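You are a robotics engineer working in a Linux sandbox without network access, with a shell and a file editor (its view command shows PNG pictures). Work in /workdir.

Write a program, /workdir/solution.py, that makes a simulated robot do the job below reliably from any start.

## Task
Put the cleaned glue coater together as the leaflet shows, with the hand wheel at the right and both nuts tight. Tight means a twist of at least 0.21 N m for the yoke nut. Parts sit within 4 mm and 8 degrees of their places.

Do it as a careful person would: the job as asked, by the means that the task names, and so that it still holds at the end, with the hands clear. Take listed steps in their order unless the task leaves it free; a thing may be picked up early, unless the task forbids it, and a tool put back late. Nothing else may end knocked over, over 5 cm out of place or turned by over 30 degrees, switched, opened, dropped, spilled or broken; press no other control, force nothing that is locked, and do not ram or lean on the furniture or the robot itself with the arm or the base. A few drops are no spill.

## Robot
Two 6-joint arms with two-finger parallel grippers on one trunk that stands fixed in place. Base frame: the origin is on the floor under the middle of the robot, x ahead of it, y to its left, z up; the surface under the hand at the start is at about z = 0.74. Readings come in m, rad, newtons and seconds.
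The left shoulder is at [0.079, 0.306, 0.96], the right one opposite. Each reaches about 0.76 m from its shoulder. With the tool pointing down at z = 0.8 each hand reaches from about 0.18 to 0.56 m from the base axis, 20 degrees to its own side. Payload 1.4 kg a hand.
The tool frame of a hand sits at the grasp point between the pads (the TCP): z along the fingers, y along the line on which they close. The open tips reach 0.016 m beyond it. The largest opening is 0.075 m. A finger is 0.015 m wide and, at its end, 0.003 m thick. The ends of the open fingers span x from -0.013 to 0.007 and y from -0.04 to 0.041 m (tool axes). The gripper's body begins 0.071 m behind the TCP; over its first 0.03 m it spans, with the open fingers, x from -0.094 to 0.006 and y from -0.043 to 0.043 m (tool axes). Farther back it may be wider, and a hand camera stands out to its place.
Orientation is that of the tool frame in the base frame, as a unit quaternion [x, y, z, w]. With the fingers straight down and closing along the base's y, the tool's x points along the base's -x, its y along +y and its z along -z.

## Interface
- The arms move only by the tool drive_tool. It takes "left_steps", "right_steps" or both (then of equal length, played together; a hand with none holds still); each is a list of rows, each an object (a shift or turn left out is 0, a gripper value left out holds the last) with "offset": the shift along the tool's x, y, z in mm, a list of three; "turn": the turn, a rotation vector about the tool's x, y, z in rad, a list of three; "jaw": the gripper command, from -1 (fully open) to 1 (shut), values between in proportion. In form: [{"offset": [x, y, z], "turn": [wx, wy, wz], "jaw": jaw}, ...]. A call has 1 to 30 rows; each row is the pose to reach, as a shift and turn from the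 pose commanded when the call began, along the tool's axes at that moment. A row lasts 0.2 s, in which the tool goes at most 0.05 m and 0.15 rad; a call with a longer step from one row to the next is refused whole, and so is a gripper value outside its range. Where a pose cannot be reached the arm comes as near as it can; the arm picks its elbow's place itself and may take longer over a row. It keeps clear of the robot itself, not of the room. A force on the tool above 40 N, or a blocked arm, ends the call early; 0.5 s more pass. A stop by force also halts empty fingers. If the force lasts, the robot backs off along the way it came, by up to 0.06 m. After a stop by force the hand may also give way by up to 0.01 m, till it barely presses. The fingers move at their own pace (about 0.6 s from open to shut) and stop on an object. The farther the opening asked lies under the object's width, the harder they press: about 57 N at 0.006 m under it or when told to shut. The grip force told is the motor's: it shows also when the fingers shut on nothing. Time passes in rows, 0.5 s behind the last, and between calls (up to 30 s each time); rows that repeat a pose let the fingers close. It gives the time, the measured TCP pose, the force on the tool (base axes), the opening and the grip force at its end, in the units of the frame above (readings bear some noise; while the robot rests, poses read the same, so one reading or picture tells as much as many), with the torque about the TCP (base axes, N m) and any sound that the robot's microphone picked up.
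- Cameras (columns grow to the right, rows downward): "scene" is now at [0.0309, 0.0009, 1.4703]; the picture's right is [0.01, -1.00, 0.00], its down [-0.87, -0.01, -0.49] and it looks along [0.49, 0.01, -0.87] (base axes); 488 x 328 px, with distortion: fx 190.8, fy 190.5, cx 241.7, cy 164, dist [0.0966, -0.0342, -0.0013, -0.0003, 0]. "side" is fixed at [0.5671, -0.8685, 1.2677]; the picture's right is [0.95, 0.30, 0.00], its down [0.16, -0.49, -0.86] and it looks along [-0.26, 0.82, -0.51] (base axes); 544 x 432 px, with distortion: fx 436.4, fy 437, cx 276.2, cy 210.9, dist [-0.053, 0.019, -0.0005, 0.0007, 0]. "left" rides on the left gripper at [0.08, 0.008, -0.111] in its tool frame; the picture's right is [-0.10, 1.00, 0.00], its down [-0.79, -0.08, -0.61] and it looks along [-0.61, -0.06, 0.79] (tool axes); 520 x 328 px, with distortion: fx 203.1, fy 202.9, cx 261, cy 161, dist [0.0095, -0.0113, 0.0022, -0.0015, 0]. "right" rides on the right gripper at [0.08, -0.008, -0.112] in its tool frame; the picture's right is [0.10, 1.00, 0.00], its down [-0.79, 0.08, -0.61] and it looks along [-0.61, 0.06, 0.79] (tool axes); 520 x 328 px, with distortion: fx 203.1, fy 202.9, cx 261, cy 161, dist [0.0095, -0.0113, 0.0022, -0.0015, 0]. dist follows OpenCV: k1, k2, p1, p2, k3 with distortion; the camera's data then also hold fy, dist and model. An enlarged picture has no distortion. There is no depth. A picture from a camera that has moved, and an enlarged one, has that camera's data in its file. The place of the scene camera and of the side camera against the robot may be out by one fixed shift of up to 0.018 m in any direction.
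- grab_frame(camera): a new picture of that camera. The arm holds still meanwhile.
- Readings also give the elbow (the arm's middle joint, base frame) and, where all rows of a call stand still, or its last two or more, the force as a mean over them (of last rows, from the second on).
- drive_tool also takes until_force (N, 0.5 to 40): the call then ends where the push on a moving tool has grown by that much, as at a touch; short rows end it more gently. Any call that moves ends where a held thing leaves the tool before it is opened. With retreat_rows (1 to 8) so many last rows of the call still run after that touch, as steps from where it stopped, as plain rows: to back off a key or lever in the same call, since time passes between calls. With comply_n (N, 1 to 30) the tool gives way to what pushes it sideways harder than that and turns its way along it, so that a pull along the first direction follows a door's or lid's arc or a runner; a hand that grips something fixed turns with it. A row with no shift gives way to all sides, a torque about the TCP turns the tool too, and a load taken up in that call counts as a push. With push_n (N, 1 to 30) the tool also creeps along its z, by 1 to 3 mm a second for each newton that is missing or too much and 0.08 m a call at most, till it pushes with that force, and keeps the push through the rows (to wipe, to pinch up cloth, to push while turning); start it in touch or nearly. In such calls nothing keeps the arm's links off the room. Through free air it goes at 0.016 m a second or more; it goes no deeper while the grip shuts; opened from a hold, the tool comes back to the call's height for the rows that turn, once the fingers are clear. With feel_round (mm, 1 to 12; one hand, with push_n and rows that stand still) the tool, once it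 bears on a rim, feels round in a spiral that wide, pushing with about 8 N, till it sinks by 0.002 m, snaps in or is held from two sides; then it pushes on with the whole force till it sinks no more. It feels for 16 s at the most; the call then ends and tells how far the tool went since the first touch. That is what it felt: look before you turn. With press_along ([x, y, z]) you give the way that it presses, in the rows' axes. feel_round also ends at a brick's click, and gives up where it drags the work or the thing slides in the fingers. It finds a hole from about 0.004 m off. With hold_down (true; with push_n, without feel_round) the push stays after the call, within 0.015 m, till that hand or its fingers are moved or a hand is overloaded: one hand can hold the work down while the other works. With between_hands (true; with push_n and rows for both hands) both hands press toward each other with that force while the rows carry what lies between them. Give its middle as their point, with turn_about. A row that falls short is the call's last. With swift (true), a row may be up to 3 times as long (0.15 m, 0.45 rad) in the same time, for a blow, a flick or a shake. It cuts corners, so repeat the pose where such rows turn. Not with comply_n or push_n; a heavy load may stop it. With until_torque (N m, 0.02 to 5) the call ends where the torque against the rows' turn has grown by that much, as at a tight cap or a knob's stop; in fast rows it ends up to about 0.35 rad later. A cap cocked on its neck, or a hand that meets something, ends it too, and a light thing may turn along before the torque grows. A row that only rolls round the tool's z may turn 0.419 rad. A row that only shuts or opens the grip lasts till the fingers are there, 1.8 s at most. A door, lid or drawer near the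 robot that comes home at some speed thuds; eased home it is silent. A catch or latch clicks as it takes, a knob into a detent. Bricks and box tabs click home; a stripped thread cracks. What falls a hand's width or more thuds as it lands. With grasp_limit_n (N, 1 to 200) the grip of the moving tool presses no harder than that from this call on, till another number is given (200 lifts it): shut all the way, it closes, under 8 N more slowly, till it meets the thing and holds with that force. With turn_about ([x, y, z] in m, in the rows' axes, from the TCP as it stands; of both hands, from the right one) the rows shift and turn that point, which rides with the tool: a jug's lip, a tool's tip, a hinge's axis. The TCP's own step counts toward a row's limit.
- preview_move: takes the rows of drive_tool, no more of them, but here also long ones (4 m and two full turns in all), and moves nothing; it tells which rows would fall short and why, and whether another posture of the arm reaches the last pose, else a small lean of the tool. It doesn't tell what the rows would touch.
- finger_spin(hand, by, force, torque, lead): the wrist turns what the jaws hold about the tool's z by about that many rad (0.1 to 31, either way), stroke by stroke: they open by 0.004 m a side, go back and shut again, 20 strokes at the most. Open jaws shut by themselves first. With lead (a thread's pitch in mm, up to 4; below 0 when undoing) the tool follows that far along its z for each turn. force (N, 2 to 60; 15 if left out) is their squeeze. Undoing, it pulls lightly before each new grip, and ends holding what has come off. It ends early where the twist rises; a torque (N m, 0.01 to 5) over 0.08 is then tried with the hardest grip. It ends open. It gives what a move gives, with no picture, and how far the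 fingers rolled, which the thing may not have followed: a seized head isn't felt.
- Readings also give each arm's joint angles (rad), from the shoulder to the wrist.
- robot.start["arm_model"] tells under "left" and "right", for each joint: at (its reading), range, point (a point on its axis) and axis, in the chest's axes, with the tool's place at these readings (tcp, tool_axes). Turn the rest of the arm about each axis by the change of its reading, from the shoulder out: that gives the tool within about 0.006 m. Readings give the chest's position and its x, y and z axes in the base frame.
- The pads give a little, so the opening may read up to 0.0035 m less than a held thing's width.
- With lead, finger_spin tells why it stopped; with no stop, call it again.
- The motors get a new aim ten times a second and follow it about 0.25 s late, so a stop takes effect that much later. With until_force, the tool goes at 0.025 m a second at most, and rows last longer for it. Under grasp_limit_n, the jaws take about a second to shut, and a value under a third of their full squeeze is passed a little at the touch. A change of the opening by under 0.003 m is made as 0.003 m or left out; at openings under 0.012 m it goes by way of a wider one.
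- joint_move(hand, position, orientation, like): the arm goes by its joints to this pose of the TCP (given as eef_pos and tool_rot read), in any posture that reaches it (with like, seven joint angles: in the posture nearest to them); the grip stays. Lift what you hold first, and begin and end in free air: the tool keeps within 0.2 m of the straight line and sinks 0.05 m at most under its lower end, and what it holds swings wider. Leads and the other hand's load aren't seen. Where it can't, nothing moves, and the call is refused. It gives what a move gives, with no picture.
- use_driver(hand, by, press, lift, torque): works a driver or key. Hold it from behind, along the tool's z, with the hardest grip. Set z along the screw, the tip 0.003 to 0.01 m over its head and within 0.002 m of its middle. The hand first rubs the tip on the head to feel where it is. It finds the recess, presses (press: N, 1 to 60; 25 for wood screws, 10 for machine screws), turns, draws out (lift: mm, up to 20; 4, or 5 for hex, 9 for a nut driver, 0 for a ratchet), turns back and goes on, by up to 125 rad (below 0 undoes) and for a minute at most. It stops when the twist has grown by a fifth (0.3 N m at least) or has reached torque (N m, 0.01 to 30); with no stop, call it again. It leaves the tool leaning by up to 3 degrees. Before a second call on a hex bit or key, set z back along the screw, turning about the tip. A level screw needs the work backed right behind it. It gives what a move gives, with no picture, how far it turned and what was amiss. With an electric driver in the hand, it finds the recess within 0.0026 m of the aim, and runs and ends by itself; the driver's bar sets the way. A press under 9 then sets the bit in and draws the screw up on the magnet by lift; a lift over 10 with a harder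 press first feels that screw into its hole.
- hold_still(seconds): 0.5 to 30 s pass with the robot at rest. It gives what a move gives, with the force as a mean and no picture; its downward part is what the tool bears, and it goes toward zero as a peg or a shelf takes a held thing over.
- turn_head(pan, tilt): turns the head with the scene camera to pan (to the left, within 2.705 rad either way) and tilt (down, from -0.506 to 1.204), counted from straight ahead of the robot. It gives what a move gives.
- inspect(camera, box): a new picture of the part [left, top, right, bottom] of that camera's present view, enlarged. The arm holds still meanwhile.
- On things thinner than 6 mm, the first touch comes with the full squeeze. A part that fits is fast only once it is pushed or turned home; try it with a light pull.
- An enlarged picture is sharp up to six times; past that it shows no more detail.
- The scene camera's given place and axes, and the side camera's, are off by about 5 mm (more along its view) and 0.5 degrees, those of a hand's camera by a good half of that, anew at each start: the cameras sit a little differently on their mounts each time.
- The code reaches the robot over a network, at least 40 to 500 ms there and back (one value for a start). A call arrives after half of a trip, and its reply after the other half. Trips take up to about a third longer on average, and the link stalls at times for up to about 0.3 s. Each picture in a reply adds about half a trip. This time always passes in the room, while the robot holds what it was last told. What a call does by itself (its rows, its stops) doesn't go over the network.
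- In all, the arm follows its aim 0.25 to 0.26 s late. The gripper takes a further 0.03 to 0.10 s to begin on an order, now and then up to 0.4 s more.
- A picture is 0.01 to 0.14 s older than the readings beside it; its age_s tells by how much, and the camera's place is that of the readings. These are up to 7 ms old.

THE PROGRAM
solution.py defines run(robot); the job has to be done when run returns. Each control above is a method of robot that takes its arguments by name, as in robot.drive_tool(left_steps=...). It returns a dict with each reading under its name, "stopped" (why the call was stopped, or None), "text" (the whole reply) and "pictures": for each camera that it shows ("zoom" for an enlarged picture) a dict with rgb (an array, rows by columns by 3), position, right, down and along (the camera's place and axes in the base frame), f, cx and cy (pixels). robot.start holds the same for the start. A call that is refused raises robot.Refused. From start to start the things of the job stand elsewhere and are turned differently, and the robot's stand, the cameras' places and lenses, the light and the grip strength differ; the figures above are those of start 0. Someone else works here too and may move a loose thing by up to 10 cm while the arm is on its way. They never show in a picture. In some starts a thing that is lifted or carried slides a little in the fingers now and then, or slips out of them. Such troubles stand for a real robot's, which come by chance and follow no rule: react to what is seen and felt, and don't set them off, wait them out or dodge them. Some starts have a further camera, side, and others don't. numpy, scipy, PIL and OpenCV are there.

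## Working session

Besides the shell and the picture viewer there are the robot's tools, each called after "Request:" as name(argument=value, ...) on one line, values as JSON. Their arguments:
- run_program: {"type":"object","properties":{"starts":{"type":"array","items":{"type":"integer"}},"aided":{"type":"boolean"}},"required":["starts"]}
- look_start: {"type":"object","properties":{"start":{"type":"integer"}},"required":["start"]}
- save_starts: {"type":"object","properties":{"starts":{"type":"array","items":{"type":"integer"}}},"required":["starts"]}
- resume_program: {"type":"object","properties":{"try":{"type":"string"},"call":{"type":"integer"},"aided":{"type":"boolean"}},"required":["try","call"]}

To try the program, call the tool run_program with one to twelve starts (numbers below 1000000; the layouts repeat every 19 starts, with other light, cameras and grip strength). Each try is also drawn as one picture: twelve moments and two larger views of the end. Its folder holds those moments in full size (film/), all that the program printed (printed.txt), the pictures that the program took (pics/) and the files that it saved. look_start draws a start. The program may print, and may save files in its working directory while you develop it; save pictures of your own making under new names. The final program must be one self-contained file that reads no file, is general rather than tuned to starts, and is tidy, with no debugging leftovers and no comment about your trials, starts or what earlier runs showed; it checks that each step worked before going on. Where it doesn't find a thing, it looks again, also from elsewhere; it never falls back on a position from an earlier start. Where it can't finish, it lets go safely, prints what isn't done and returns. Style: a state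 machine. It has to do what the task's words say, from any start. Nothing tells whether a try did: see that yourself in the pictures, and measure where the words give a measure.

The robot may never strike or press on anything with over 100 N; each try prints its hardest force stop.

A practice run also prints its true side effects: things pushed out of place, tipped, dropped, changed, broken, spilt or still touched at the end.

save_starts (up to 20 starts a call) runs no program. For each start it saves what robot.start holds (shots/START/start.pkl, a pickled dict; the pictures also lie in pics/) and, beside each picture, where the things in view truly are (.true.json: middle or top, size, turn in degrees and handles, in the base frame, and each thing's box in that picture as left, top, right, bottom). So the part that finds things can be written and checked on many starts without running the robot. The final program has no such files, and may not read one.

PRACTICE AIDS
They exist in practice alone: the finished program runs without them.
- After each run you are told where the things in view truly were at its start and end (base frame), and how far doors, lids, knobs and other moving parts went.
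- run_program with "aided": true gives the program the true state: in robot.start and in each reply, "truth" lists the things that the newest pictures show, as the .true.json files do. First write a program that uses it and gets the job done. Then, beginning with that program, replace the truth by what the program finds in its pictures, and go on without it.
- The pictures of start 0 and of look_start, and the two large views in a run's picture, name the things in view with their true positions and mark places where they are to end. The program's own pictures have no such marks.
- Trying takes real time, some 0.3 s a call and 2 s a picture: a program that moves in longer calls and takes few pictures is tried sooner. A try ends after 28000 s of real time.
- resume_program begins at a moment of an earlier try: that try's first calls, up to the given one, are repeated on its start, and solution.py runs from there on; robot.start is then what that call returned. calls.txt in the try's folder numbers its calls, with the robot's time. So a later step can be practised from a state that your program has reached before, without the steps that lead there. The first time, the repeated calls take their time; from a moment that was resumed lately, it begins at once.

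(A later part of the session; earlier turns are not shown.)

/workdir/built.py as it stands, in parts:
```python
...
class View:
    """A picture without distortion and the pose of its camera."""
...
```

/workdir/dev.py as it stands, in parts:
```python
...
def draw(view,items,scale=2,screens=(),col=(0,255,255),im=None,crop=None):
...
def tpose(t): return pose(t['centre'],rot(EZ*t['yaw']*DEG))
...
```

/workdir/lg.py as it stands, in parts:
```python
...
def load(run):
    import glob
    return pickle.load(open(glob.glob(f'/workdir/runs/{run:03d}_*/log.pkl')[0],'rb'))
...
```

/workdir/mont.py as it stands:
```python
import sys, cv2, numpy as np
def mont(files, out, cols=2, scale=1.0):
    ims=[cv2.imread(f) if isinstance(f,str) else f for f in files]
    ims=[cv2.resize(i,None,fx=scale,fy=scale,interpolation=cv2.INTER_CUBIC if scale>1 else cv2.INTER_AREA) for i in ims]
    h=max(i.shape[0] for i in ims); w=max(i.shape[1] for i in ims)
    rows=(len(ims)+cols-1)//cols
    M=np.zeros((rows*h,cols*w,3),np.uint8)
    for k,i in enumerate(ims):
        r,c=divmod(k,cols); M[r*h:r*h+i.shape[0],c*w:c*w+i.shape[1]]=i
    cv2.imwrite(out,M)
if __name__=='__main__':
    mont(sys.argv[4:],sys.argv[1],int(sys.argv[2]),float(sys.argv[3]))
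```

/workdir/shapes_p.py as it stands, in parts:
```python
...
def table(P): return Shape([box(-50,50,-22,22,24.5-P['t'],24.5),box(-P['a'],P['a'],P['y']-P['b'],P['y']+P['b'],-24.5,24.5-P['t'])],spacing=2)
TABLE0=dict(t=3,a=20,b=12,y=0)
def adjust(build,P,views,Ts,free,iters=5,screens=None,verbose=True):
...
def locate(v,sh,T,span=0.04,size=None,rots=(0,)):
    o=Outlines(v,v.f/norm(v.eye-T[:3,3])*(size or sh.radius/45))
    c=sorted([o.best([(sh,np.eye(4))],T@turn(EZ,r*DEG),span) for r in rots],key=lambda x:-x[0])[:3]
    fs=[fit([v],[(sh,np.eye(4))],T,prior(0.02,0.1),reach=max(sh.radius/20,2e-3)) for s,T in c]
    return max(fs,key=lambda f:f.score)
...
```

```bash
cd /workdir; cat kin.py; cat ex/head.py; cat dev.py; cat lg.py; cat shapes_p.py; cat calib.py calib2.py calib3.py
```

```text
import numpy as np
from scipy.spatial.transform import Rotation as Rot
SIDE={'right':1.0,'left':-1.0}
LO=np.array([-2.583,-1.536,0.035,-1.536,0.035,-2.059]); HI=np.array([3.019,2.059,3.054,1.536,3.107,2.059])
def rx(a): c,s=np.cos(a),np.sin(a); return np.array([[1,0,0],[0,c,-s],[0,s,c]])
def ry(a): c,s=np.cos(a),np.sin(a); return np.array([[c,0,s],[0,1,0],[-s,0,c]])
def rz(a): c,s=np.cos(a),np.sin(a); return np.array([[c,-s,0],[s,c,0],[0,0,1]])
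def pose(R=np.eye(3),p=(0,0,0)):
    T=np.eye(4);T[:3,:3]=R;T[:3,3]=p;return T
def inv(T):
    return pose(T[:3,:3].T,-T[:3,:3].T@T[:3,3])
def fk(h,q):
    s=SIDE[h]
    T=pose(rz(s*q[0]),(0.06,-0.3*s,0.96))@pose(ry(q[1]),(0.02,0,0))@pose(ry(q[2]-np.pi/2),(0,0,0.264))@pose(ry(q[3]),(0.245,0,0.06))
    T=T@pose(rz(-s*(q[4]-np.pi/2)),(0.074,0,0))@pose(rx(s*q[5]))@pose(ry(np.pi/2),(0.1663,0,-0.044))
    return T
def ik(h,T):
    s=SIDE[h]
    W=T[:3,3]-0.1663*T[:3,2]-0.044*T[:3,0]-np.array([0.06,-0.3*s,0.96])
    a=np.arctan2(W[1],W[0]); M=rz(-a)@T[:3,:3]@ry(-np.pi/2)
    yaw=np.arcsin(np.clip(M[1,0],-1,1)); pitch=np.arctan2(-M[2,0],M[0,0]); roll=np.arctan2(-M[1,2],M[1,1])
    u=np.hypot(W[0],W[1])-0.02-0.074*np.cos(pitch); v=W[2]+0.074*np.sin(pitch)
    l1,l2=0.264,np.hypot(0.245,0.06); d=np.hypot(u,v)
    c=(d*d-l1*l1-l2*l2)/(2*l1*l2)
    if abs(c)>1: return None
    e=np.arccos(c)
    q2=np.arctan2(u,v)-np.arctan2(l2*np.sin(e),l1+l2*np.cos(e))
    q3=e+np.arctan2(0.06,0.245)
    q=np.array([s*a,q2,q3,pitch-q2-q3+np.pi/2,np.pi/2-s*yaw,s*roll])
    return q
def ok(q,m=0.0): return q is not None and np.all(q>LO+m) and np.all(q<HI-m)
def tool(p,yaw=0,tilt=0,roll=0):
    return pose(rz(yaw)@ry(-tilt)@np.diag([-1.,1,-1])@rz(roll),p)
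if __name__=='__main__':
    import pickle
    for s in (0,4,8):
        st=pickle.load(open(f'shots/{s}/start.pkl','rb'))
        for h in SIDE:
            q=np.array(st[h+'_joint angles'])[[0,1,3,4,5,6]]
            T=fk(h,q); print(T[:3,3]-st[h+'_eef_pos'],(Rot.from_matrix(T[:3,:3])*Rot.from_quat(st[h+'_tool_rot']).inv()).magnitude(),np.abs(ik(h,T)-q).max())
    for z in (0.755,0.8,0.89):
      for roll in (0,90,115):
        out=[]
        for t in range(0,91,10):
            best=0
            for r in np.arange(0.2,0.8,0.002):
                if ok(ik('right',tool((0.06+r,-0.3,z),0,np.radians(t),np.radians(roll))),0.02): best=r
            out.append(round(best,3))
        print(z,roll,*out)
import numpy as np
from scipy.spatial.transform import Rotation as Rot
SIDE={'right':1.0,'left':-1.0}
LO=np.array([-2.583,-1.536,0.035,-1.536,0.035,-2.059]); HI=np.array([3.019,2.059,3.054,1.536,3.107,2.059])
def rx(a): c,s=np.cos(a),np.sin(a); return np.array([[1,0,0],[0,c,-s],[0,s,c]])
def ry(a): c,s=np.cos(a),np.sin(a); return np.array([[c,0,s],[0,1,0],[-s,0,c]])
def rz(a): c,s=np.cos(a),np.sin(a); return np.array([[c,-s,0],[s,c,0],[0,0,1]])
def pose(R=np.eye(3),p=(0,0,0)):
    T=np.eye(4);T[:3,:3]=R;T[:3,3]=p;return T
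def inv(T):
    return pose(T[:3,:3].T,-T[:3,:3].T@T[:3,3])
def fk(h,q):
    s=SIDE[h]
    T=pose(rz(s*q[0]),(0.06,-0.3*s,0.96))@pose(ry(q[1]),(0.02,0,0))@pose(ry(q[2]-np.pi/2),(0,0,0.264))@pose(ry(q[3]),(0.245,0,0.06))
    T=T@pose(rz(-s*(q[4]-np.pi/2)),(0.074,0,0))@pose(rx(s*q[5]))@pose(ry(np.pi/2),(0.1663,0,-0.044))
    return T
def ik(h,T):
    s=SIDE[h]
    W=T[:3,3]-0.1663*T[:3,2]-0.044*T[:3,0]-np.array([0.06,-0.3*s,0.96])
    a=np.arctan2(W[1],W[0]); M=rz(-a)@T[:3,:3]@ry(-np.pi/2)
    yaw=np.arcsin(np.clip(M[1,0],-1,1)); pitch=np.arctan2(-M[2,0],M[0,0]); roll=np.arctan2(-M[1,2],M[1,1])
    u=np.hypot(W[0],W[1])-0.02-0.074*np.cos(pitch); v=W[2]+0.074*np.sin(pitch)
    l1,l2=0.264,np.hypot(0.245,0.06); d=np.hypot(u,v)
    c=(d*d-l1*l1-l2*l2)/(2*l1*l2)
    if abs(c)>1: return None
    e=np.arccos(c)
    q2=np.arctan2(u,v)-np.arctan2(l2*np.sin(e),l1+l2*np.cos(e))
    q3=e+np.arctan2(0.06,0.245)
    q=np.array([s*a,q2,q3,pitch-q2-q3+np.pi/2,np.pi/2-s*yaw,s*roll])
    return q
def ok(q,m=0.0): return q is not None and np.all(q>LO+m) and np.all(q<HI-m)
def tool(p,yaw=0,tilt=0,roll=0):
    return pose(rz(yaw)@ry(-tilt)@np.diag([-1.,1,-1])@rz(roll),p)
import pickle, time
np.set_printoptions(precision=4,suppress=True,linewidth=170)
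class Rec:
    def __init__(s,robot):
        s.robot=robot; s.log=[]; s.last=robot.start; s.log.append(('start',{},robot.start))
    def call(s,name,**kw):
        r=getattr(s.robot,name)(**kw)
        s.log.append((name,kw,r))
        if 'left_eef_pos' in r: s.last=r
        return r
    def T(s,h): return pose(Rot.from_quat(s.last[h+'_tool_rot']).as_matrix(),s.last[h+'_eef_pos'])
    def q(s,h): return np.array(s.last[h+'_joint angles'])[[0,1,3,4,5,6]]
    def jm(s,h,T):
        q=ik(h,T); assert ok(q),q
        return s.call('joint_move',hand=h,position=[float(v) for v in T[:3,3]],orientation=[float(v) for v in Rot.from_matrix(T[:3,:3]).as_quat()])
    def save(s): pickle.dump(s.log,open('log.pkl','wb'))
def err(A,B):
    return np.r_[(B[:3,3]-A[:3,3])*1000,np.degrees(Rot.from_matrix(B[:3,:3]@A[:3,:3].T).as_rotvec())].round(1)
def project(p,X):
    d=np.asarray(X)-p['position']; z=d@p['along']
    return np.array([p['cx']+p['f']*(d@p['right'])/z,p['cy']+p['f']*(d@p['down'])/z]),z
def zoom(R,cam,p,X,rad):
    uv,z=project(p,X); r=p['f']*rad/z; H,W=p['rgb'].shape[:2]
    b=[uv[0]-r*W/H,uv[1]-r,uv[0]+r*W/H,uv[1]+r]
    b=[int(np.clip(b[0],0,W-8)),int(np.clip(b[1],0,H-8)),int(np.clip(b[2],8,W)),int(np.clip(b[3],8,H))]
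    return R.call('inspect',camera=cam,box=b)
class Cmd:
    def __init__(s,R,h,T):
        s.R=R;s.h=h;R.jm(h,T);s.C=T.copy();s.qc=ik(h,T)
    def rows(s,Ts,jaw=None):
        out=[]
        for T in Ts:
            D=inv(s.C)@T; r={'offset':[float(v) for v in D[:3,3]*1000],'turn':[float(v) for v in Rot.from_matrix(D[:3,:3]).as_rotvec()]}
            if jaw is not None: r['jaw']=jaw
            out.append(r)
        return out
    def goq(s,qs,**kw):
        Ts=[fk(s.h,q) for q in qs]
        r=s.R.call('drive_tool',**{s.h+'_steps':s.rows(Ts)},**kw); s.C=Ts[-1]; s.qc=qs[-1].copy()
        return ik(s.h,s.R.T(s.h))
import glob,sys,pickle
_src=''.join(open(f).read() for f in sorted(glob.glob('/workdir/src/[a-z]_*.py')))
exec(compile(_src,'/workdir/built.py','exec'),globals())
open('/workdir/built.py','w').write(_src)
from mont import mont
from lg import load,pic
np.set_printoptions(precision=4,suppress=True,linewidth=170)
def draw(view,items,scale=2,screens=(),col=(0,255,255),im=None,crop=None):
    if im is None: im=cv2.resize(cv2.cvtColor(view.rgb,cv2.COLOR_RGB2BGR),None,fx=scale,fy=scale,interpolation=cv2.INTER_CUBIC)
    allp=[]
    for k,(shape,T) in enumerate(items):
        e=Edges(view,shape,T,list(screens)+[(s,p,-0.15e-3) for j,(s,p) in enumerate(items) if j!=k],most=None)
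        for p in e.pixels: cv2.circle(im,tuple(int(round(v*8)) for v in ((p+0.5)*scale-0.5)),6,col,-1,cv2.LINE_AA,3)
        allp+=list(e.pixels)
    if crop and allp:
        a=np.array(allp)*scale; lo=np.maximum(a.min(0)-crop,0).astype(int); hi=(a.max(0)+crop).astype(int)
        im=im[lo[1]:hi[1],lo[0]:hi[0]]
    return im
def tpose(t): return pose(t['centre'],rot(EZ*t['yaw']*DEG))
def mm(s): return np.r_[s[:3]*1000,s[3:]/DEG].round(2)
import pickle,sys,cv2
from mont import mont
def load(run):
    import glob
    return pickle.load(open(glob.glob(f'/workdir/runs/{run:03d}_*/log.pkl')[0],'rb'))
def pic(L,i): return list(L[i][2]['pictures'].values())[0]
def bgr(p): return cv2.cvtColor(p['rgb'],cv2.COLOR_RGB2BGR)
if __name__=='__main__':
    L=load(int(sys.argv[1])); ims=[]
    for i in sys.argv[5:]:
        im=bgr(pic(L,int(i))); cv2.putText(im,i,(3,14),0,0.5,(0,255,255),1); ims.append(im)
    mont(ims,sys.argv[2],int(sys.argv[3]),float(sys.argv[4]))
from dev import *
def frame(P):
    p=[box(-100,100,P['y0'],P['y0']+125,0,P['bz'])]
    for s in (-1,1):
        x0,x1=s*(P['px']-P['pw']/2),s*(P['px']+P['pw']/2)
        p.append(box(x0,x1,-P['po'],P['po'],P['bz'],P['sill']))
        for t in (-1,1):
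            p.append(box(x0,x1,t*P['pi'],t*P['po'],P['sill'],P['top']))
            at=(s*P['px'],t*P['py'])
            if s==t: p.append(lathe(((P['top'],P['sr']),(147,P['sr']),(148,P['sr']-0.8)),at,20))
            else: p.append(lathe(((P['top'],P['pr']),(P['pt']-3,P['pr']),(P['pt'],P['pr2'])),at,20))
        p.append(box(-P['rl'],P['rl'],s*P['ry'],s*(P['ry']+P['rw']),P['bz'],P['rz']))
        p.append(box(s*P['rx'],s*(P['rx']+P['rw']),-P['rm'],P['rm'],P['bz'],P['rz']))
        p.append(box(s*P['kx'],s*(P['kx']+P['kw']),P['ky']-P['kd']-P['kw'],P['ky']+P['kd']+P['kw'],P['bz'],P['kz']))
        p.append(box(-P['kx'],P['kx'],P['ky']+s*P['kd'],P['ky']+s*(P['kd']+P['kw']),P['bz'],P['kz']))
    return Shape(p,spacing=2.0)
FRAME0=dict(y0=-80,bz=12,px=78,pw=12,po=32,pi=12,sill=26,top=124,py=22,sr=4,pr=4,pr2=2.8,pt=135,rl=30,ry=29,rw=3,rz=17,rx=60,rm=15,kx=21,kw=4,ky=-53,kd=13,kz=27)
def groove(x0,x1,yh,z0,z1,r,depth,n=6):
    """slab between z0 (solid side) and z1 (grooved face)"""
    s=np.sign(z1-z0); zc=z1+s*(r-depth); a0=np.arccos(np.clip((r-depth)/r,-1,1))
    a=np.linspace(-a0,a0,n+1); y=r*np.sin(a); z=zc-s*r*np.cos(a)
    out=[box(x0,x1,-yh,y[0],z0,z1),box(x0,x1,y[-1],yh,z0,z1)]
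    for i in range(n):
        out.append(np.array([(x,yy,zz) for x in (x0,x1) for yy,zz in ((y[i],z0),(y[i+1],z0),(y[i+1],z[i+1]),(y[i],z[i]))]))
    return out
def flanges(P,z0,z1): return [box(s*P['fi'],s*10,t*P['yh'],t*16,z0,z1) for s in(-1,1) for t in(-1,1)]
def lower(P): return Shape(groove(-10,10,P['yh'],-8,8,P['r'],P['d'])+flanges(P,-8,8),spacing=1)
LOWER0=dict(fi=6.6,yh=11.5,r=5.5,d=5.5)
def middle(P): return Shape(groove(-10,10,P['yh'],0,21,P['r'],P['d'])+groove(-10,10,P['yh'],0,-21,P['r2'],P['d2'])+flanges(P,-21,21),spacing=1)
MIDDLE0=dict(fi=6.6,yh=11.5,r=5.5,d=5.5,r2=5.5,d2=5.5)
def upper(P):
    z=-12.5+P['h']
    return Shape(groove(-10,10,P['yh'],z,-12.5,P['r'],P['d'])+flanges(P,-12.5,z)+[lathe(((z,P['pr']),(P['pt']-P['tp'],P['pr']),(P['pt'],P['pr2'])),sides=20)],spacing=1)
UPPER0=dict(fi=6.6,yh=11.5,r=5.5,d=5.5,h=15,pr=3.3,pr2=2.5,tp=2.5,pt=12.5)
def sleeve(P): return Shape([lathe(((-P['h'],8),(P['h'],8)))],[(rim(P['r'],P['h']),EZ),(rim(P['r'],-P['h']),-EZ)],spacing=1)
SLEEVE0=dict(r=3.9,h=10)
def nut(P): return Shape([lathe(((8-P['h'],15),(8,15)),sides=12),lathe(((-8,P['hub']),(8-P['h'],P['hub'])),sides=24)],[(rim(P['r'],8),EZ),(rim(P['r'],-8),-EZ)],spacing=1)
NUT0=dict(r=4.2,h=11,hub=8)
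def yoke(P):
    p=[box(-P['xi'],P['xi'],-P['w'],P['w'],-4,4)]+[box(s*P['xi'],s*91,-34,34,-4,4) for s in(-1,1)]
    l=[(rim(P['r'] if s==t else P['r2'],z,(s*P['hx'],t*P['hy'])),EZ*np.sign(z)) for s in(-1,1) for t in (-1,1) for z in(-4,4)]
    return Shape(p,l,spacing=1.5)
YOKE0=dict(xi=65,w=15,r=4.7,r2=4.7,hx=78,hy=22)
def rubber(P): return Shape([shaft(-P['l'],P['l'],P['R'],48)]+[shaft(s*P['l'],s*P['c'],P['cr'],20) for s in(-1,1)]+[shaft(s*P['c'],s*94,P['r'],20) for s in(-1,1)],spacing=2)
RUBBER0=dict(l=54,R=20,c=67,cr=6.5,r=5)
def steel(P): return Shape([shaft(-P['l'],P['l'],P['R'],48)]+[shaft(s*P['l'],s*P['c'],P['cr'],20) for s in(-1,1)]+[shaft(-P['c'],-94,P['r'],20),shaft(P['c'],P['w0'],P['r'],20),shaft(P['w0'],116,24,48)],spacing=2)
STEEL0=dict(l=54,R=20,c=67,cr=6.5,r=5,w0=106)
def trough(P):
    a,b,t=P['a'],P['b'],P['t']
    return Shape([box(-a,a,-b,b,-11,-11+P['f'])]+[box(-a,a,s*(b-t),s*b,-11+P['f'],11) for s in(-1,1)]+[box(s*(a-t),s*a,t-b,b-t,-11+P['f'],11) for s in(-1,1)],spacing=2)
TROUGH0=dict(a=58.5,b=28,t=1.5,f=1.5)
def table(P): return Shape([box(-50,50,-22,22,24.5-P['t'],24.5),box(-P['a'],P['a'],P['y']-P['b'],P['y']+P['b'],-24.5,24.5-P['t'])],spacing=2)
TABLE0=dict(t=3,a=20,b=12,y=0)
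def adjust(build,P,views,Ts,free,iters=5,screens=None,verbose=True):
    P=dict(P)
    for it in range(iters):
        sh=build(P); H=np.zeros((len(free),)*2); g=np.zeros(len(free))
        from scipy.spatial import cKDTree
        alts=[]
        for k in free:
            Q=dict(P);Q[k]+=0.03; a=build(Q)
            tr=cKDTree(np.c_[a.points,a.left*1e-3,a.right*1e-3,np.abs(a.tangents)*1e-3]); 
            d,i=tr.query(np.c_[sh.points,(sh.left+sh.right)*0,sh.right*0,np.abs(sh.tangents)*1e-3])
            tr=cKDTree(np.c_[a.points,np.abs(a.tangents)*5e-3]); d,i=tr.query(np.c_[sh.points,np.abs(sh.tangents)*5e-3])
            dv=(a.points[i]-sh.points); dv-=sh.tangents*np.einsum('ij,ij->i',dv,sh.tangents)[:,None]; dv[np.linalg.norm(dv,axis=1)>1e-4]=0
            alts.append(dv/0.03)
        shares=[]
        for n,v in enumerate(views):
            f=fit([v],[(sh,np.eye(4))],Ts[n],prior(0.05,0.5),reach=1.5e-3 if it<2 else 0.5e-3,most=1500); Ts[n]=f.T; shares.append(round(f.share,2))
            e=Edges(v,sh,f.T,most=None); reach=max(3,(1.2e-3 if it<2 else 0.6e-3)*v.f/e.depth.mean())
            off,firm=e.search(v,reach); J=e.slopes(v,f.T[:3,3])
            K=np.array([np.einsum('ij,ij->i',J[:,:3],a[e.index]@f.T[:3,:3].T) for a in alts]).T
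            w=firm*e.weight/12/(1+(off/(reach/2))**2)**2
            A=J.T@(J*w[:,None])+prior(0.05,0.5); B=J.T@(K*w[:,None]); C=K.T@(K*w[:,None])
            H+=C-B.T@np.linalg.solve(A,B); g+=K.T@(w*off)-B.T@np.linalg.solve(A,J.T@(w*off))
        H+=np.eye(len(free))*1.0
        d=np.linalg.solve(H,g)*1.2
        for k,x in zip(free,d): P[k]=P[k]+float(x)
    sd=np.sqrt(np.diag(np.linalg.inv(H)))*0.5
    print(', '.join(f"{k}={P[k]:.2f}±{s:.2f}" for k,s in zip(free,sd)),shares)
    return P,Ts
def locate(v,sh,T,span=0.04,size=None,rots=(0,)):
    o=Outlines(v,v.f/norm(v.eye-T[:3,3])*(size or sh.radius/45))
    c=sorted([o.best([(sh,np.eye(4))],T@turn(EZ,r*DEG),span) for r in rots],key=lambda x:-x[0])[:3]
    fs=[fit([v],[(sh,np.eye(4))],T,prior(0.02,0.1),reach=max(sh.radius/20,2e-3)) for s,T in c]
    return max(fs,key=lambda f:f.score)
def views_of(L,name):
    return [(i,View(pic(L,i)),e[3]) for i,e in enumerate(L) if len(e)>3 and e[0]=='inspect' and e[3]['name']==name]
from shapes_p import *
import kin
from scipy.optimize import least_squares
FR=dict(FRAME0); FR.update(y0=-80,bz=11.6,px=78,pw=11.5,po=31.65,pi=12.35,sill=26,top=121.3,py=22,sr=3.7,pr=3.6,pr2=2.6,pt=133.4,ry=29.8,rw=1.5,rz=16,rx=60.5,rm=14.5,kx=20.4,ky=-54.1,kd=12.5,kz=26)
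sh=frame(FR)
L=load(6); t=L[0][2]['truth'][0]; T0=tpose(t)@pose((0,0.0175,-0.074))
D={'right':[],'left':[]}
for i,e in enumerate(L):
    if len(e)>3 and isinstance(e[3],str):
        v=View(pic(L,i)); f=locate(v,sh,T0,0.04,2e-3,(-4,0,4))
        if f.share>0.45: D[e[4]].append((e[5],v.T,inv(v.T)@f.T,L[i-1][2],e[6],f.information))
        print(i,round(f.share,2),end='; ')
pickle.dump((D,T0),open('cal6.pkl','wb'))
from dev import *
import kin
from scipy.optimize import least_squares
D,T0=pickle.load(open('cal6.pkl','rb'))
def joints(h,q):
    s=kin.SIDE[h]; P=kin.pose
    Ts=[P(kin.rz(s*q[0]),(0.06,-0.3*s,0.96))]
    for M in (P(kin.ry(q[1]),(0.02,0,0)),P(kin.ry(q[2]-np.pi/2),(0,0,0.264)),P(kin.ry(q[3]),(0.245,0,0.06)),P(kin.rz(-s*(q[4]-np.pi/2)),(0.074,0,0)),P(kin.rx(s*q[5]))): Ts.append(Ts[-1]@M)
    ax=[Ts[0][:3,2]*s,Ts[1][:3,1],Ts[2][:3,1],Ts[3][:3,1],-s*Ts[4][:3,2],s*Ts[5][:3,0]]
    return Ts,ax
def grav(h,q):
    Ts,ax=joints(h,q)
    ms=[(1,1.47,(0,0,0.13)),(2,0.98,(0.12,0,0.05)),(3,0.47,(0.06,0,0.03)),(4,0.4,(0.0,0,0)),(5,0.75,(0.07,0,0))]
    return np.array([sum(ax[j]@np.cross(apply(Ts[k],c)-Ts[j][:3,3],[0,0,-9.81*m]) for k,m,c in ms if k>=j) for j in range(6)])
if __name__=='__main__':
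 for h in D:
    d=D[h]
    mounts=[inv(kin.fk(h,q))@C for q,C,*_ in d]
    M=pose(np.mean([m[:3,3] for m in mounts],0),Rotation.from_matrix([m[:3,:3] for m in mounts]).mean().as_matrix())
    print(h,len(d),'mount',M[:3,3],rotvec(M))
    qs=[kin.ik(h,C@inv(M)) for q,C,*_ in d]
    G=[grav(h,q) for q in qs]
    def res(x,mode,raw=False):
        out=[];F=nudged(T0,np.r_[x[:3],0,0,x[3]]); Mt=M@nudged(np.eye(4),x[4:10])
        for q,g,(_,C,O,r,Tc,_) in zip(qs,G,d):
            dq=x[10:16]*(mode>0)+x[16:22]*g*(mode>1)+x[22:28]*np.tanh(g/0.05)*(mode==3)+x[22:28]*(q-np.mean(qs,0))*(mode==4)
            if mode==5: dq=dq+x[22:28]*np.sin(q)+x[28:34]*np.cos(q)
            A=kin.fk(h,q+dq); B=F@inv(O)@inv(Mt)
            s=step_between(A,B); out.append(np.r_[s[:3]/1e-3,s[3:]/(0.2*DEG)])
        if raw: return np.array(out)*[1,1,1,.2,.2,.2]
        return np.r_[np.ravel(out),x[:3]/0.5e-3,x[3]/(0.4*DEG),x[4:7]/3e-3,x[7:10]/(0.4*DEG),x[10:]/0.05]
    print('raw',np.sqrt((res(np.zeros(34),0,True)**2).mean(0)))
    for mode in range(6):
        r=least_squares(res,np.zeros(34),args=(mode,),x_scale=0.01,loss='soft_l1')
        print(mode,'rms',np.sqrt((res(r.x,mode,True)**2).mean(0)).round(2),'frame',(r.x[:4]*[1e3,1e3,1e3,57]).round(1),'mount',mm(r.x[4:10]))
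        if mode: print('     dq',(r.x[10:16]/DEG).round(2),'c',(r.x[16:22]/DEG).round(2),(r.x[22:34]/DEG).round(2))
    print('G',np.mean(G,0),np.std(G,0))
from calib2 import *
for h in D:
    d=D[h]
    mounts=[inv(kin.fk(h,q))@C for q,C,*_ in d]
    M=pose(np.mean([m[:3,3] for m in mounts],0),Rotation.from_matrix([m[:3,:3] for m in mounts]).mean().as_matrix())
    qs=np.array([kin.ik(h,C@inv(M)) for q,C,*_ in d]); G=[grav(h,q) for q in qs]
    mv=np.sign(np.diff(qs,axis=0,prepend=qs[:1]))
    def res(x,mode,raw=False):
        out=[];F=nudged(T0,np.r_[x[:3],0,0,x[3]]); Mt=M@nudged(np.eye(4),x[4:10])
        for q,g,m,(_,C,O,r,Tc,_) in zip(qs,G,mv,d):
            dq=x[10:16]+x[16:22]*g*(mode>0)+x[22:28]*m*(mode>1)
            O=O.copy(); O[:3,3]*=1+x[28]
            A=kin.fk(h,q+dq); B=F@inv(O)@inv(Mt)
            if mode>2: A=nudged(pose((0.06,-0.3*kin.SIDE[h],0.92)),x[29:35]*0.3)@pose((-0.06,0.3*kin.SIDE[h],-0.92))@A
            s=step_between(A,B); out.append(np.r_[s[:3]/1e-3,s[3:]/(0.2*DEG)])
        if raw: return np.array(out)*[1,1,1,.2,.2,.2]
        return np.r_[np.ravel(out),x[:3]/0.5e-3,x[3]/(0.4*DEG),x[4:7]/3e-3,x[7:10]/(0.4*DEG),x[10:]/0.05]
    for mode in range(4):
        r=least_squares(res,np.zeros(35),args=(mode,),x_scale=0.01,loss='soft_l1')
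        print(mode,'rms',np.median(np.abs(res(r.x,mode,True)),0).round(2),'frame',(r.x[:4]*[1e3,1e3,1e3,57]).round(1),'mount',mm(r.x[4:10]),'scale',r.x[28].round(4))
        print('     dq',(r.x[10:16]/DEG).round(2),'c',(r.x[16:22]/DEG).round(2),(r.x[22:28]/DEG).round(2),mm(r.x[29:35]*.3))
    print(res(r.x,mode,True).round(1).T)
```

View /workdir/start0/pics/000_scene.png

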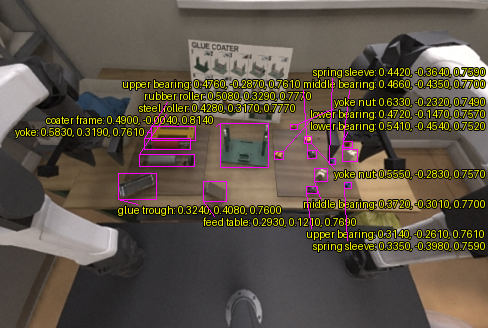

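View /workdir/start0/pics/000_side.png

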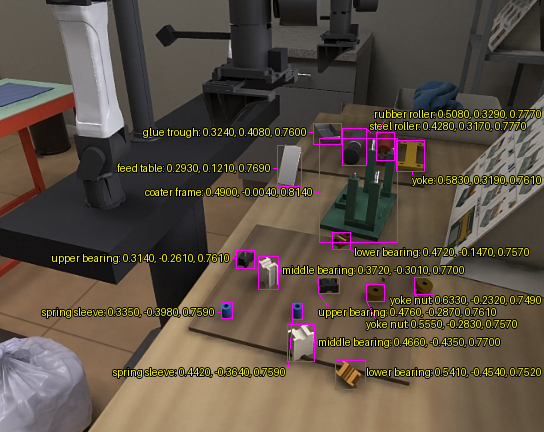

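```bash
cd /workdir; ls v pics | head -80; cat summ.py; python3 - <<'E'
import json,glob,numpy as np
for s in range(19):
    t=json.load(open(glob.glob(f'shots/{s}/**/*scene*.true.json',recursive=True)[0]))
    if s==0: print(type(t), t if not isinstance(t,list) else t[:2])
    break
E
```

```text
pics:

v:
a.png
b.png
c.png
import json,glob,pickle,numpy as np
for s in range(19):
    th={}
    allt=[]
    for f in glob.glob(f'shots/{s}/pics/*.true.json'):
        for t in json.load(open(f))['things']:
            key=(t['name'],tuple(t['centre']))
            th[key]=t
    st=pickle.load(open(f'shots/{s}/start.pkl','rb'))
    print('== start',s,len(th),list(st['pictures'].keys()),st['chest position'],st['head pan, tilt'],st['left_eef_pos'],st['right_eef_pos'])
    print('; '.join(f"{t['name'][:8]} {t['centre'][0]:.3f},{t['centre'][1]:.3f},{t['centre'][2]:.3f} y{t['yaw']:.0f}"+(f" T{t['tilt']}" if t['tilt'] else '') for k,t in sorted(th.items())))
<class 'dict'> {'time_s': 0.0, 'things': [{'name': 'coater frame', 'centre': [0.49, -0.004, 0.814], 'size': [0.2, 0.125, 0.148], 'yaw': -97.0, 'tilt': 0, 'foot_top_z': [0.74, 0.888], 'box': [220, 123, 268, 167]}, {'name': 'glue trough', 'centre': [0.324, 0.408, 0.76], 'size': [0.117, 0.056, 0.022], 'yaw': -63.0, 'tilt': 0, 'foot_top_z': [0.749, 0.771], 'box': [118, 173, 156, 199]}, {'name': 'feed table', 'centre': [0.293, 0.121, 0.769], 'size': [0.1, 0.044, 0.049], 'yaw': 88.0, 'tilt': 55, 'foot_top_z': [0.714, 0.824], 'box': [203, 181, 226, 201]}, {'name': 'steel roller', 'centre': [0.428, 0.317, 0.777], 'size': [0.21, 0.048, 0.048], 'yaw': -90.0, 'tilt': 9, 'foot_top_z': [0.75, 0.804], 'box': [139, 154, 194, 166]}, {'name': 'rubber roller', 'centre': [0.508, 0.329, 0.777], 'size': [0.188, 0.04, 0.04], 'yaw': -90.0, 'tilt': 9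, 'foot_top_z': [0.754, 0.8], 'box': [144, 138, 190, 149]}, {'name': 'yoke', 'centre': [0.583, 0.319, 0.761], 'size': [0.182, 0.068, 0.008], 'yaw': -90.0, 'tilt': 0, 'foot_top_z': [0.757, 0.765], 'box': [151, 126, 195, 140]}, {'name': 'lower bearing', 'centre': [0.541, -0.454, 0.752], 'size': [0.02, 0.032, 0.016], 'yaw': -121.0, 'tilt': 35, 'foot_top_z': [0.74, 0.764], 'box': [343, 141, 352, 147]}, {'name': 'middle bearing', 'centre': [0.372, -0.301, 0.77], 'size': [0.02, 0.032, 0.042], 'yaw': -124.0, 'tilt': 0, 'foot_top_z': [0.749, 0.791], 'box': [314, 168, 327, 181]}, {'name': 'upper bearing', 'centre': [0.314, -0.261, 0.761], 'size': [0.02, 0.032, 0.025], 'yaw': 171.0, 'tilt': 0, 'foot_top_z': [0.749, 0.774], 'box': [306, 186, 317, 193]}, {'name': 'spring sleeve', 'centre': [0.335, -0.398, 0.759], 'size': [0.016, 0.016, 0.02], 'yaw': -100.0, 'tilt': 0, 'foot_top_z': [0.749, 0.769], 'box': [344, 182, 351, 188]}, {'name': 'lower bearing', 'centre': [0.472, -0.147, 0.757], 'size': [0.02, 0.032, 0.016], 'yaw': 149.0, 'tilt': 0, 'foot_top_z': [0.749, 0.765], 'box': [274, 151, 283, 159]}, {'name': 'middle bearing', 'centre': [0.466, -0.435, 0.77], 'size': [0.02, 0.032, 0.042], 'yaw': -47.0, 'tilt': 0, 'foot_top_z': [0.749, 0.791], 'box': [342, 149, 357, 161]}, {'name': 'upper bearing', 'centre': [0.476, -0.287, 0.761], 'size': [0.02, 0.032, 0.025], 'yaw': -69.0, 'tilt': 0, 'foot_top_z': [0.749, 0.774], 'box': [307, 150, 316, 158]}, {'name': 'spring sleeve', 'centre': [0.442, -0.364, 0.759], 'size': [0.016, 0.016, 0.02], 'yaw': -99.0, 'tilt': 0, 'foot_top_z': [0.749, 0.769], 'box': [329, 158, 335, 164]}, {'name': 'yoke nut', 'centre': [0.633, -0.232, 0.749], 'size': [0.03, 0.03, 0.016], 'yaw': 88.0, 'tilt': 9, 'foot_top_z': [0.739, 0.76], 'box': [290, 124, 297, 129]}, {'name':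 'yoke nut', 'centre': [0.555, -0.283, 0.757], 'size': [0.03, 0.03, 0.016], 'yaw': -125.0, 'tilt': 0, 'foot_top_z': [0.749, 0.765], 'box': [304, 136, 311, 143]}]}
```

```bash
cd /workdir; python3 - <<'E'
import json,glob,pickle,numpy as np,cv2
from mont import mont
ims=[]
col={'coater frame':(60,140,60),'glue trough':(150,150,150),'feed table':(200,120,0),'steel roller':(90,90,90),'rubber roller':(0,0,200),'yoke':(0,200,230),'lower bearing':(0,120,200),'middle bearing':(160,200,200),'upper bearing':(0,0,0),'spring sleeve':(255,60,0),'yoke nut':(200,0,200)}
for s in range(19):
    th={}
    for f in glob.glob(f'shots/{s}/pics/*.true.json'):
        for t in json.load(open(f))['things']: th[(t['name'],tuple(t['centre']))]=t
    im=np.full((215,420,3),255,np.uint8)
    P=lambda x,y:(int((0.56-y)*370),int((0.78-x)*370))
    for sy in (-.3,.3):
        for r in (.5,.66): cv2.circle(im,P(.06,sy),int(r*370),(225,225,225),1)
    for x in (.3,.4,.5,.6,.7): cv2.line(im,P(x,.56),P(x,.54),(0,0,0))
    for t in th.values():
        c=t['centre'];a=np.radians(t['yaw']);R=np.array([[np.cos(a),-np.sin(a)],[np.sin(a),np.cos(a)]])
        pts=np.array([P(*(c[:2]+R@np.array([i*t['size'][0],j*t['size'][1]])/2)) for i,j in((1,1),(1,-1),(-1,-1),(-1,1))])
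        cv2.fillPoly(im,[pts],col.get(t['name'],(0,255,0)))
        if t['name']=='coater frame': cv2.line(im,tuple(pts[1]),tuple(pts[2]),(0,0,255),2)
        if t['tilt'] and 'roller' not in t['name']: cv2.putText(im,str(t['tilt']),P(c[0],c[1]-.02),0,.35,(0,0,255))
    cv2.putText(im,str(s),(3,14),0,.5,(0,0,0)); cv2.rectangle(im,(0,0),(419,214),(0,0,0))
    ims.append(im)
mont(ims,'v/a.png',4,1)
E
```

```text
(no output)
```

View /workdir/v/a.png

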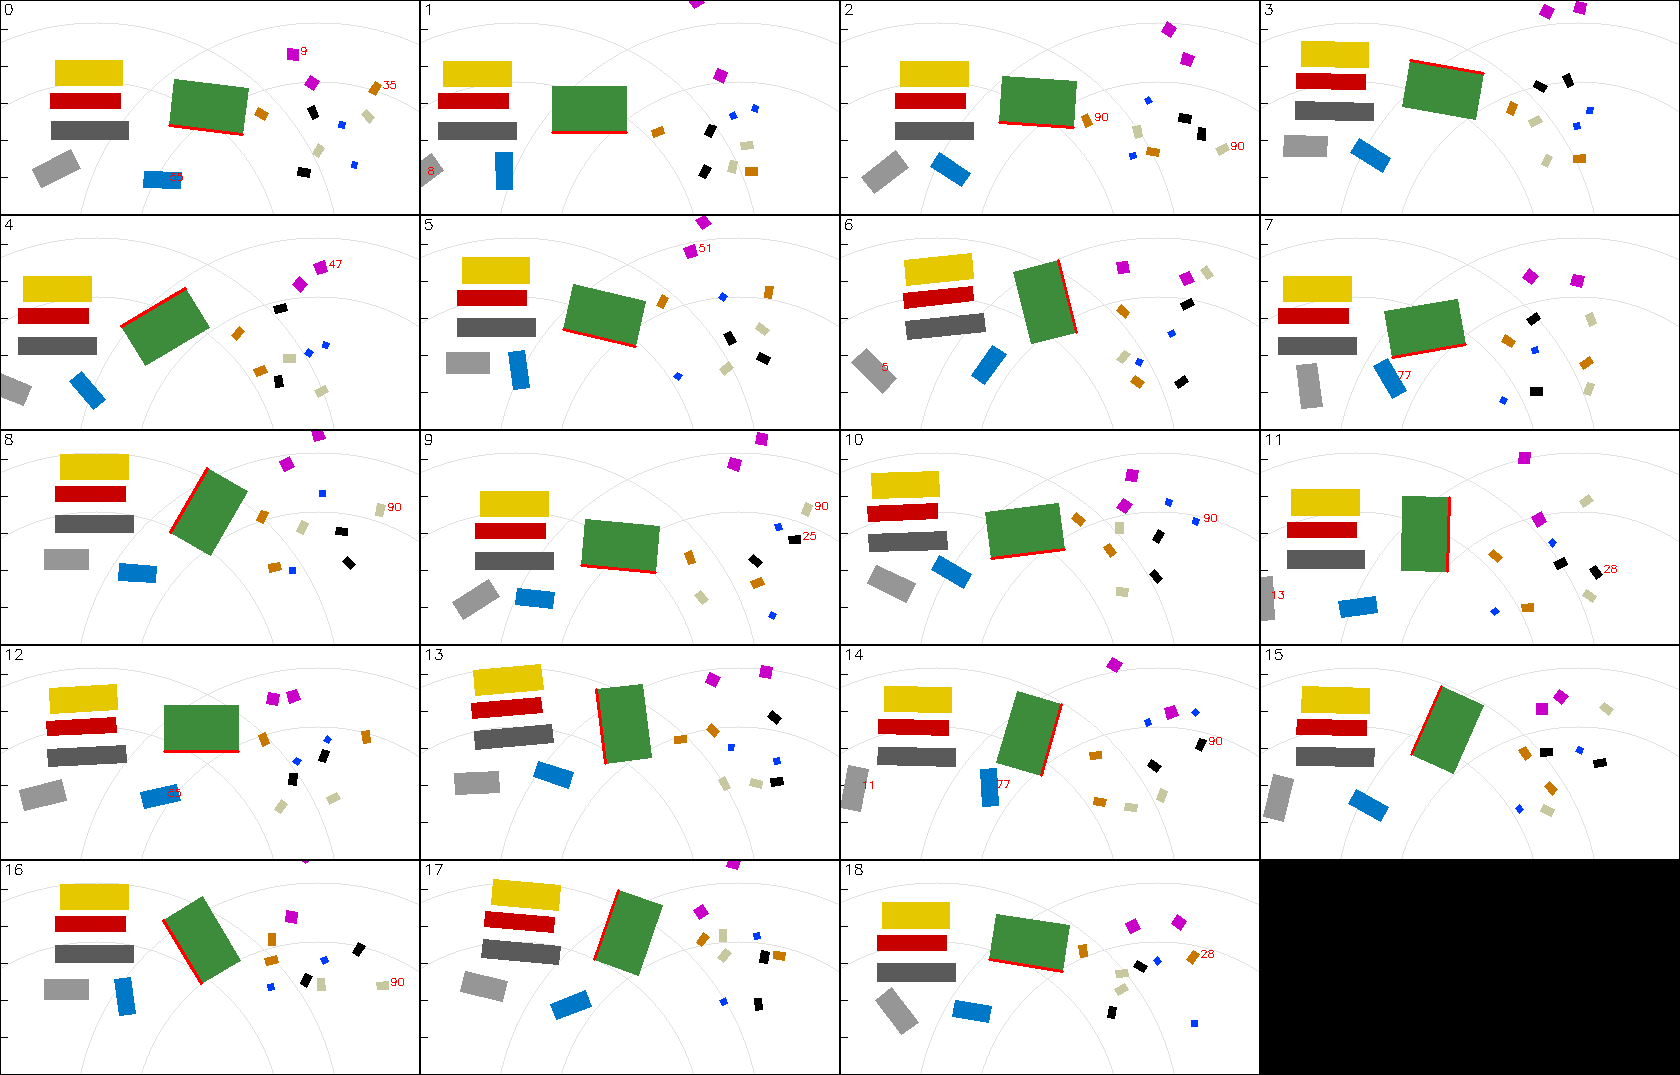

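```bash
cd /workdir; ls runs; sed -n 74,120p solution.py; ls runs/006*/ runs/007_start9; sed -n 1,60p runs/004*/printed.txt | cut -c1-200
```

```text
001_start0
003_start0
004_start0
005_start0
006_start0
007_start13
007_start3
007_start8
007_start9
def run(robot):
    R=Rec(robot); h='right'
    for hh in ('right','left'):
      for jaw in (-1,-0.3,0.4,1,-1):
        R.call('drive_tool',**{hh+'_steps':[{'jaw':jaw}]*2})
        R.call('inspect',camera=hh,box=[160,115,360,241]); R.log[-1]+=('finger',hh,R.T(hh),R.last[hh+'_finger_gap'])
    T=tool((0.40,-0.12,0.90),0,np.radians(20))
    c=Cmd(R,h,T); q0=ik(h,T); rng=np.random.default_rng(0); out=[]
    q=ik(h,R.T(h))
    for n,amp in ((1,0.04),(4,0.04),(10,0.04),(2,0.1)):
        for k in range(10):
            qa=c.qc.copy(); qt=q0+rng.uniform(-1,1,6)*amp*np.array([.5,1,1,1,1,1])*(0.6 if amp>0.05 else 1)
            try: qn=c.goq([qa+(qt-qa)*(i+1)/n for i in range(n)])
            except robot.Refused as e: continue
            qh=c.goq([qt])
            out.append((n,amp,qa,qt,q,qn,qh)); q=qh
    pickle.dump(out,open('fr.pkl','wb'))
    f=np.array([.005,.012,.012,.007,.007,.01])
    for n in (2,5):
      for k in range(5):
        U=T.copy();U[2,3]+=0.012; qu=ik(h,U); sg=np.sign(q0-qu); qu=q0-sg*np.maximum(np.abs(q0-qu),0.012)
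        q=c.goq([qu-sg*f]*2+[qu+(q0-qu)*(i+1)/n+sg*f for i in range(n)])
        e=err(T,R.T(h)); 
        U=T.copy();U[2,3]-=0.005; q1=ik(h,U); qa=c.qc.copy()
        q=c.goq([qa+(q1-q0)*(i+1)/n for i in range(n)])
        print(n,e,err(U,R.T(h)),(c.qc-q).round(4))
    tr=[t for t in robot.start['truth'] if t['name']=='feed table'][0]
    X=np.array(tr['centre']);h='left'
    for daz,el in ((0,30),(60,50),(-60,50),(-100,55),(20,65)):
        az=np.arctan2(X[1]-0.3,X[0]-0.06)+np.radians(daz)
        T=tool((0,0,0),az,np.radians(el-18)); d=rz(az)@np.array([np.sin(np.radians(el)),0,-np.cos(np.radians(el))])
        T[:3,3]=X-d*0.25-T[:3,:3]@np.array([0.08,0,-0.111])
        if not ok(ik(h,T),0.03): continue
        try:
            V=T.copy();V[2,3]=0.95
            if ok(ik(h,V)): R.jm(h,V)
            R.jm(h,T)
        except robot.Refused: continue
        R.call('hold_still',seconds=0.6)
        p=R.call('grab_frame',camera=h)['pictures'][h]; zoom(R,h,p,X,0.07); R.log[-1]+=(tr,)
    zoom(R,'side',robot.start['pictures']['side'],X,0.07); R.log[-1]+=(tr,)
    R.save()
    print('\n'*1500)
runs/006_start0/:
calls.txt
film
film.png
log.pkl
pics
printed.txt
solution.py

runs/007_start9:
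calls.txt
film
film.png
fr.pkl
log.pkl
pics
printed.txt
solution.py
Traceback (most recent call last):
  File "solution.py", line 73, in run
    R.jm('right',tool((0.2,-0.55,1.05),np.radians(-60)))
    ~~~~^^^^^^^^^^^^^^^^^^^^^^^^^^^^^^^^^^^^^^^^^^^^^^^^
  File "solution.py", line 47, in jm
    q=ik(h,T); assert ok(q),q
                      ~~^^^
AssertionError: [-1.0586  0.2681  1.238   1.6356  1.5708 -0.0114]
```

```bash
cd /workdir; sed -n 74,140p runs/006_start0/solution.py | cut -c1-220; head -c 5000 runs/006_start0/printed.txt
```

```text
                if best is None or m>best[0]: best=(m,T)
        if best is None: print('none',name,sg); continue
        try: R.jm(h,best[1])
        except robot.Refused as e: print(e); continue
        for jaw in (-1,0.45):
            R.call('drive_tool',right_steps=[{'jaw':jaw}]*2)
            T=R.T(h)
            zoom(R,'side',side,T[:3,3]-T[:3,2]*0.075+[0,0,0.017],0.125); R.log[-1]+=(T,R.last['right_finger_gap'])
            print(name,sg,jaw,len(R.log)-1,R.last['right_finger_gap'])
    R.jm(h,tool((0.35,-0.3,0.9),0,0))
    for jaw in (-1,-0.5,0,0.45,0.8,1):
        R.call('drive_tool',right_steps=[{'jaw':jaw}]*2)
        R.call('inspect',camera=h,box=[130,110,390,274]); R.log[-1]+=(R.T(h),R.last['right_finger_gap'])
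        print(jaw,len(R.log)-1,R.last['right_finger_gap'],R.last['right_grasp_force'])
    R.call('drive_tool',right_steps=[{'jaw':-1}]*2)
    rng=np.random.default_rng(0)
    F=np.array(robot.start['truth'][0]['centre'])
    for h in ('right','left'):
        n=0
        while n<22:
            p=np.array([rng.uniform(0.25,0.52),-SIDE[h]*rng.uniform(0.0,0.35),rng.uniform(0.86,1.02)])
            if np.hypot(*(p-F)[:2])<0.2 and p[2]<0.95: continue
            az=np.arctan2(*(F-p)[1::-1])+rng.uniform(-0.5,0.5)
            T=tool(p,az,rng.uniform(-0.1,0.6),0); T[:3,:3]=T[:3,:3]@rx(rng.uniform(-0.4,0.4))
            if not ok(ik(h,T),0.1): continue
            c=T@np.array([0.08,0,-0.111,1]); l=T[:3,:3].T@(F-c[:3]); l/=np.linalg.norm(l)
            ang=np.degrees(np.arctan2(-l[0],l[2]))
            if not (8<ang<38 and abs(l[1])<0.5): continue
            try: R.jm(h,T)
            except robot.Refused as e: print(e); continue
            R.call('hold_still',seconds=0.7)
            pc=dict(robot.start['pictures'][h]); pc.update(position=c[:3],right=T[:3,:3]@[0.1*SIDE[h],1,0],down=T[:3,:3]@[-0.79,0.08*SIDE[h],-0.61],along=T[:3,:3]@[-0.61,0.06*SIDE[h],0.79])
            zoom(R,h,pc,F,0.13); R.log[-1]+=('cal',h,R.q(h),T)
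            n+=1
        R.jm(h,tool((0.25,-0.4*SIDE[h],1.0),0,0.3))
    R.save()
    print('\n'*1500)
y 1 -1 3 0.0751
y 1 0.45 5 0.0205
x 1 -1 8 0.0747
x 1 0.45 10 0.0211
x -1 -1 13 0.0743
x -1 0.45 15 0.0202
none z -1
-1 18 0.0751 0.1
-0.5 20 0.056 0.0
0 22 0.038 0.1
0.45 24 0.0211 0.1
0.8 26 0.0079 0.0
1 28 0.0 43.7
```

```bash
cd /workdir; python3 - <<'E'
from shapes_p import *
import json
for s in (9,13):
    L=pickle.load(open(f'runs/007_start{s}/log.pkl','rb'))
    vs=[(View(pic(L,i)),e[3]) for i,e in enumerate(L) if e[0]=='inspect' and isinstance(e[3],dict)]
    Ts=[];V=[]
    for v,t in vs:
        f=locate(v,table(TABLE0),tpose(t),0.04,1.5e-3,(-4,0,4)); 
        if f.share>0.5: Ts.append(f.T);V.append(v)
    P,Ts=adjust(table,TABLE0,V,Ts,['t','a','b','y'])
    ims=[draw(v,[(table(P),T)],1,crop=25) for v,T in zip(V,Ts)]
ims=[cv2.resize(i,(300,240)) for i in ims]
mont(ims,'v/a.png',5,1)
E
```

```text
t=3.17±0.07, a=19.89±0.10, b=11.61±0.11, y=0.34±0.14 [np.float64(0.84), np.float64(0.66), np.float64(0.79)]
t=3.51±0.04, a=19.72±0.05, b=11.88±0.04, y=0.00±0.07 [np.float64(0.88), np.float64(0.74), np.float64(0.8), np.float64(0.87), np.float64(0.74)]
```

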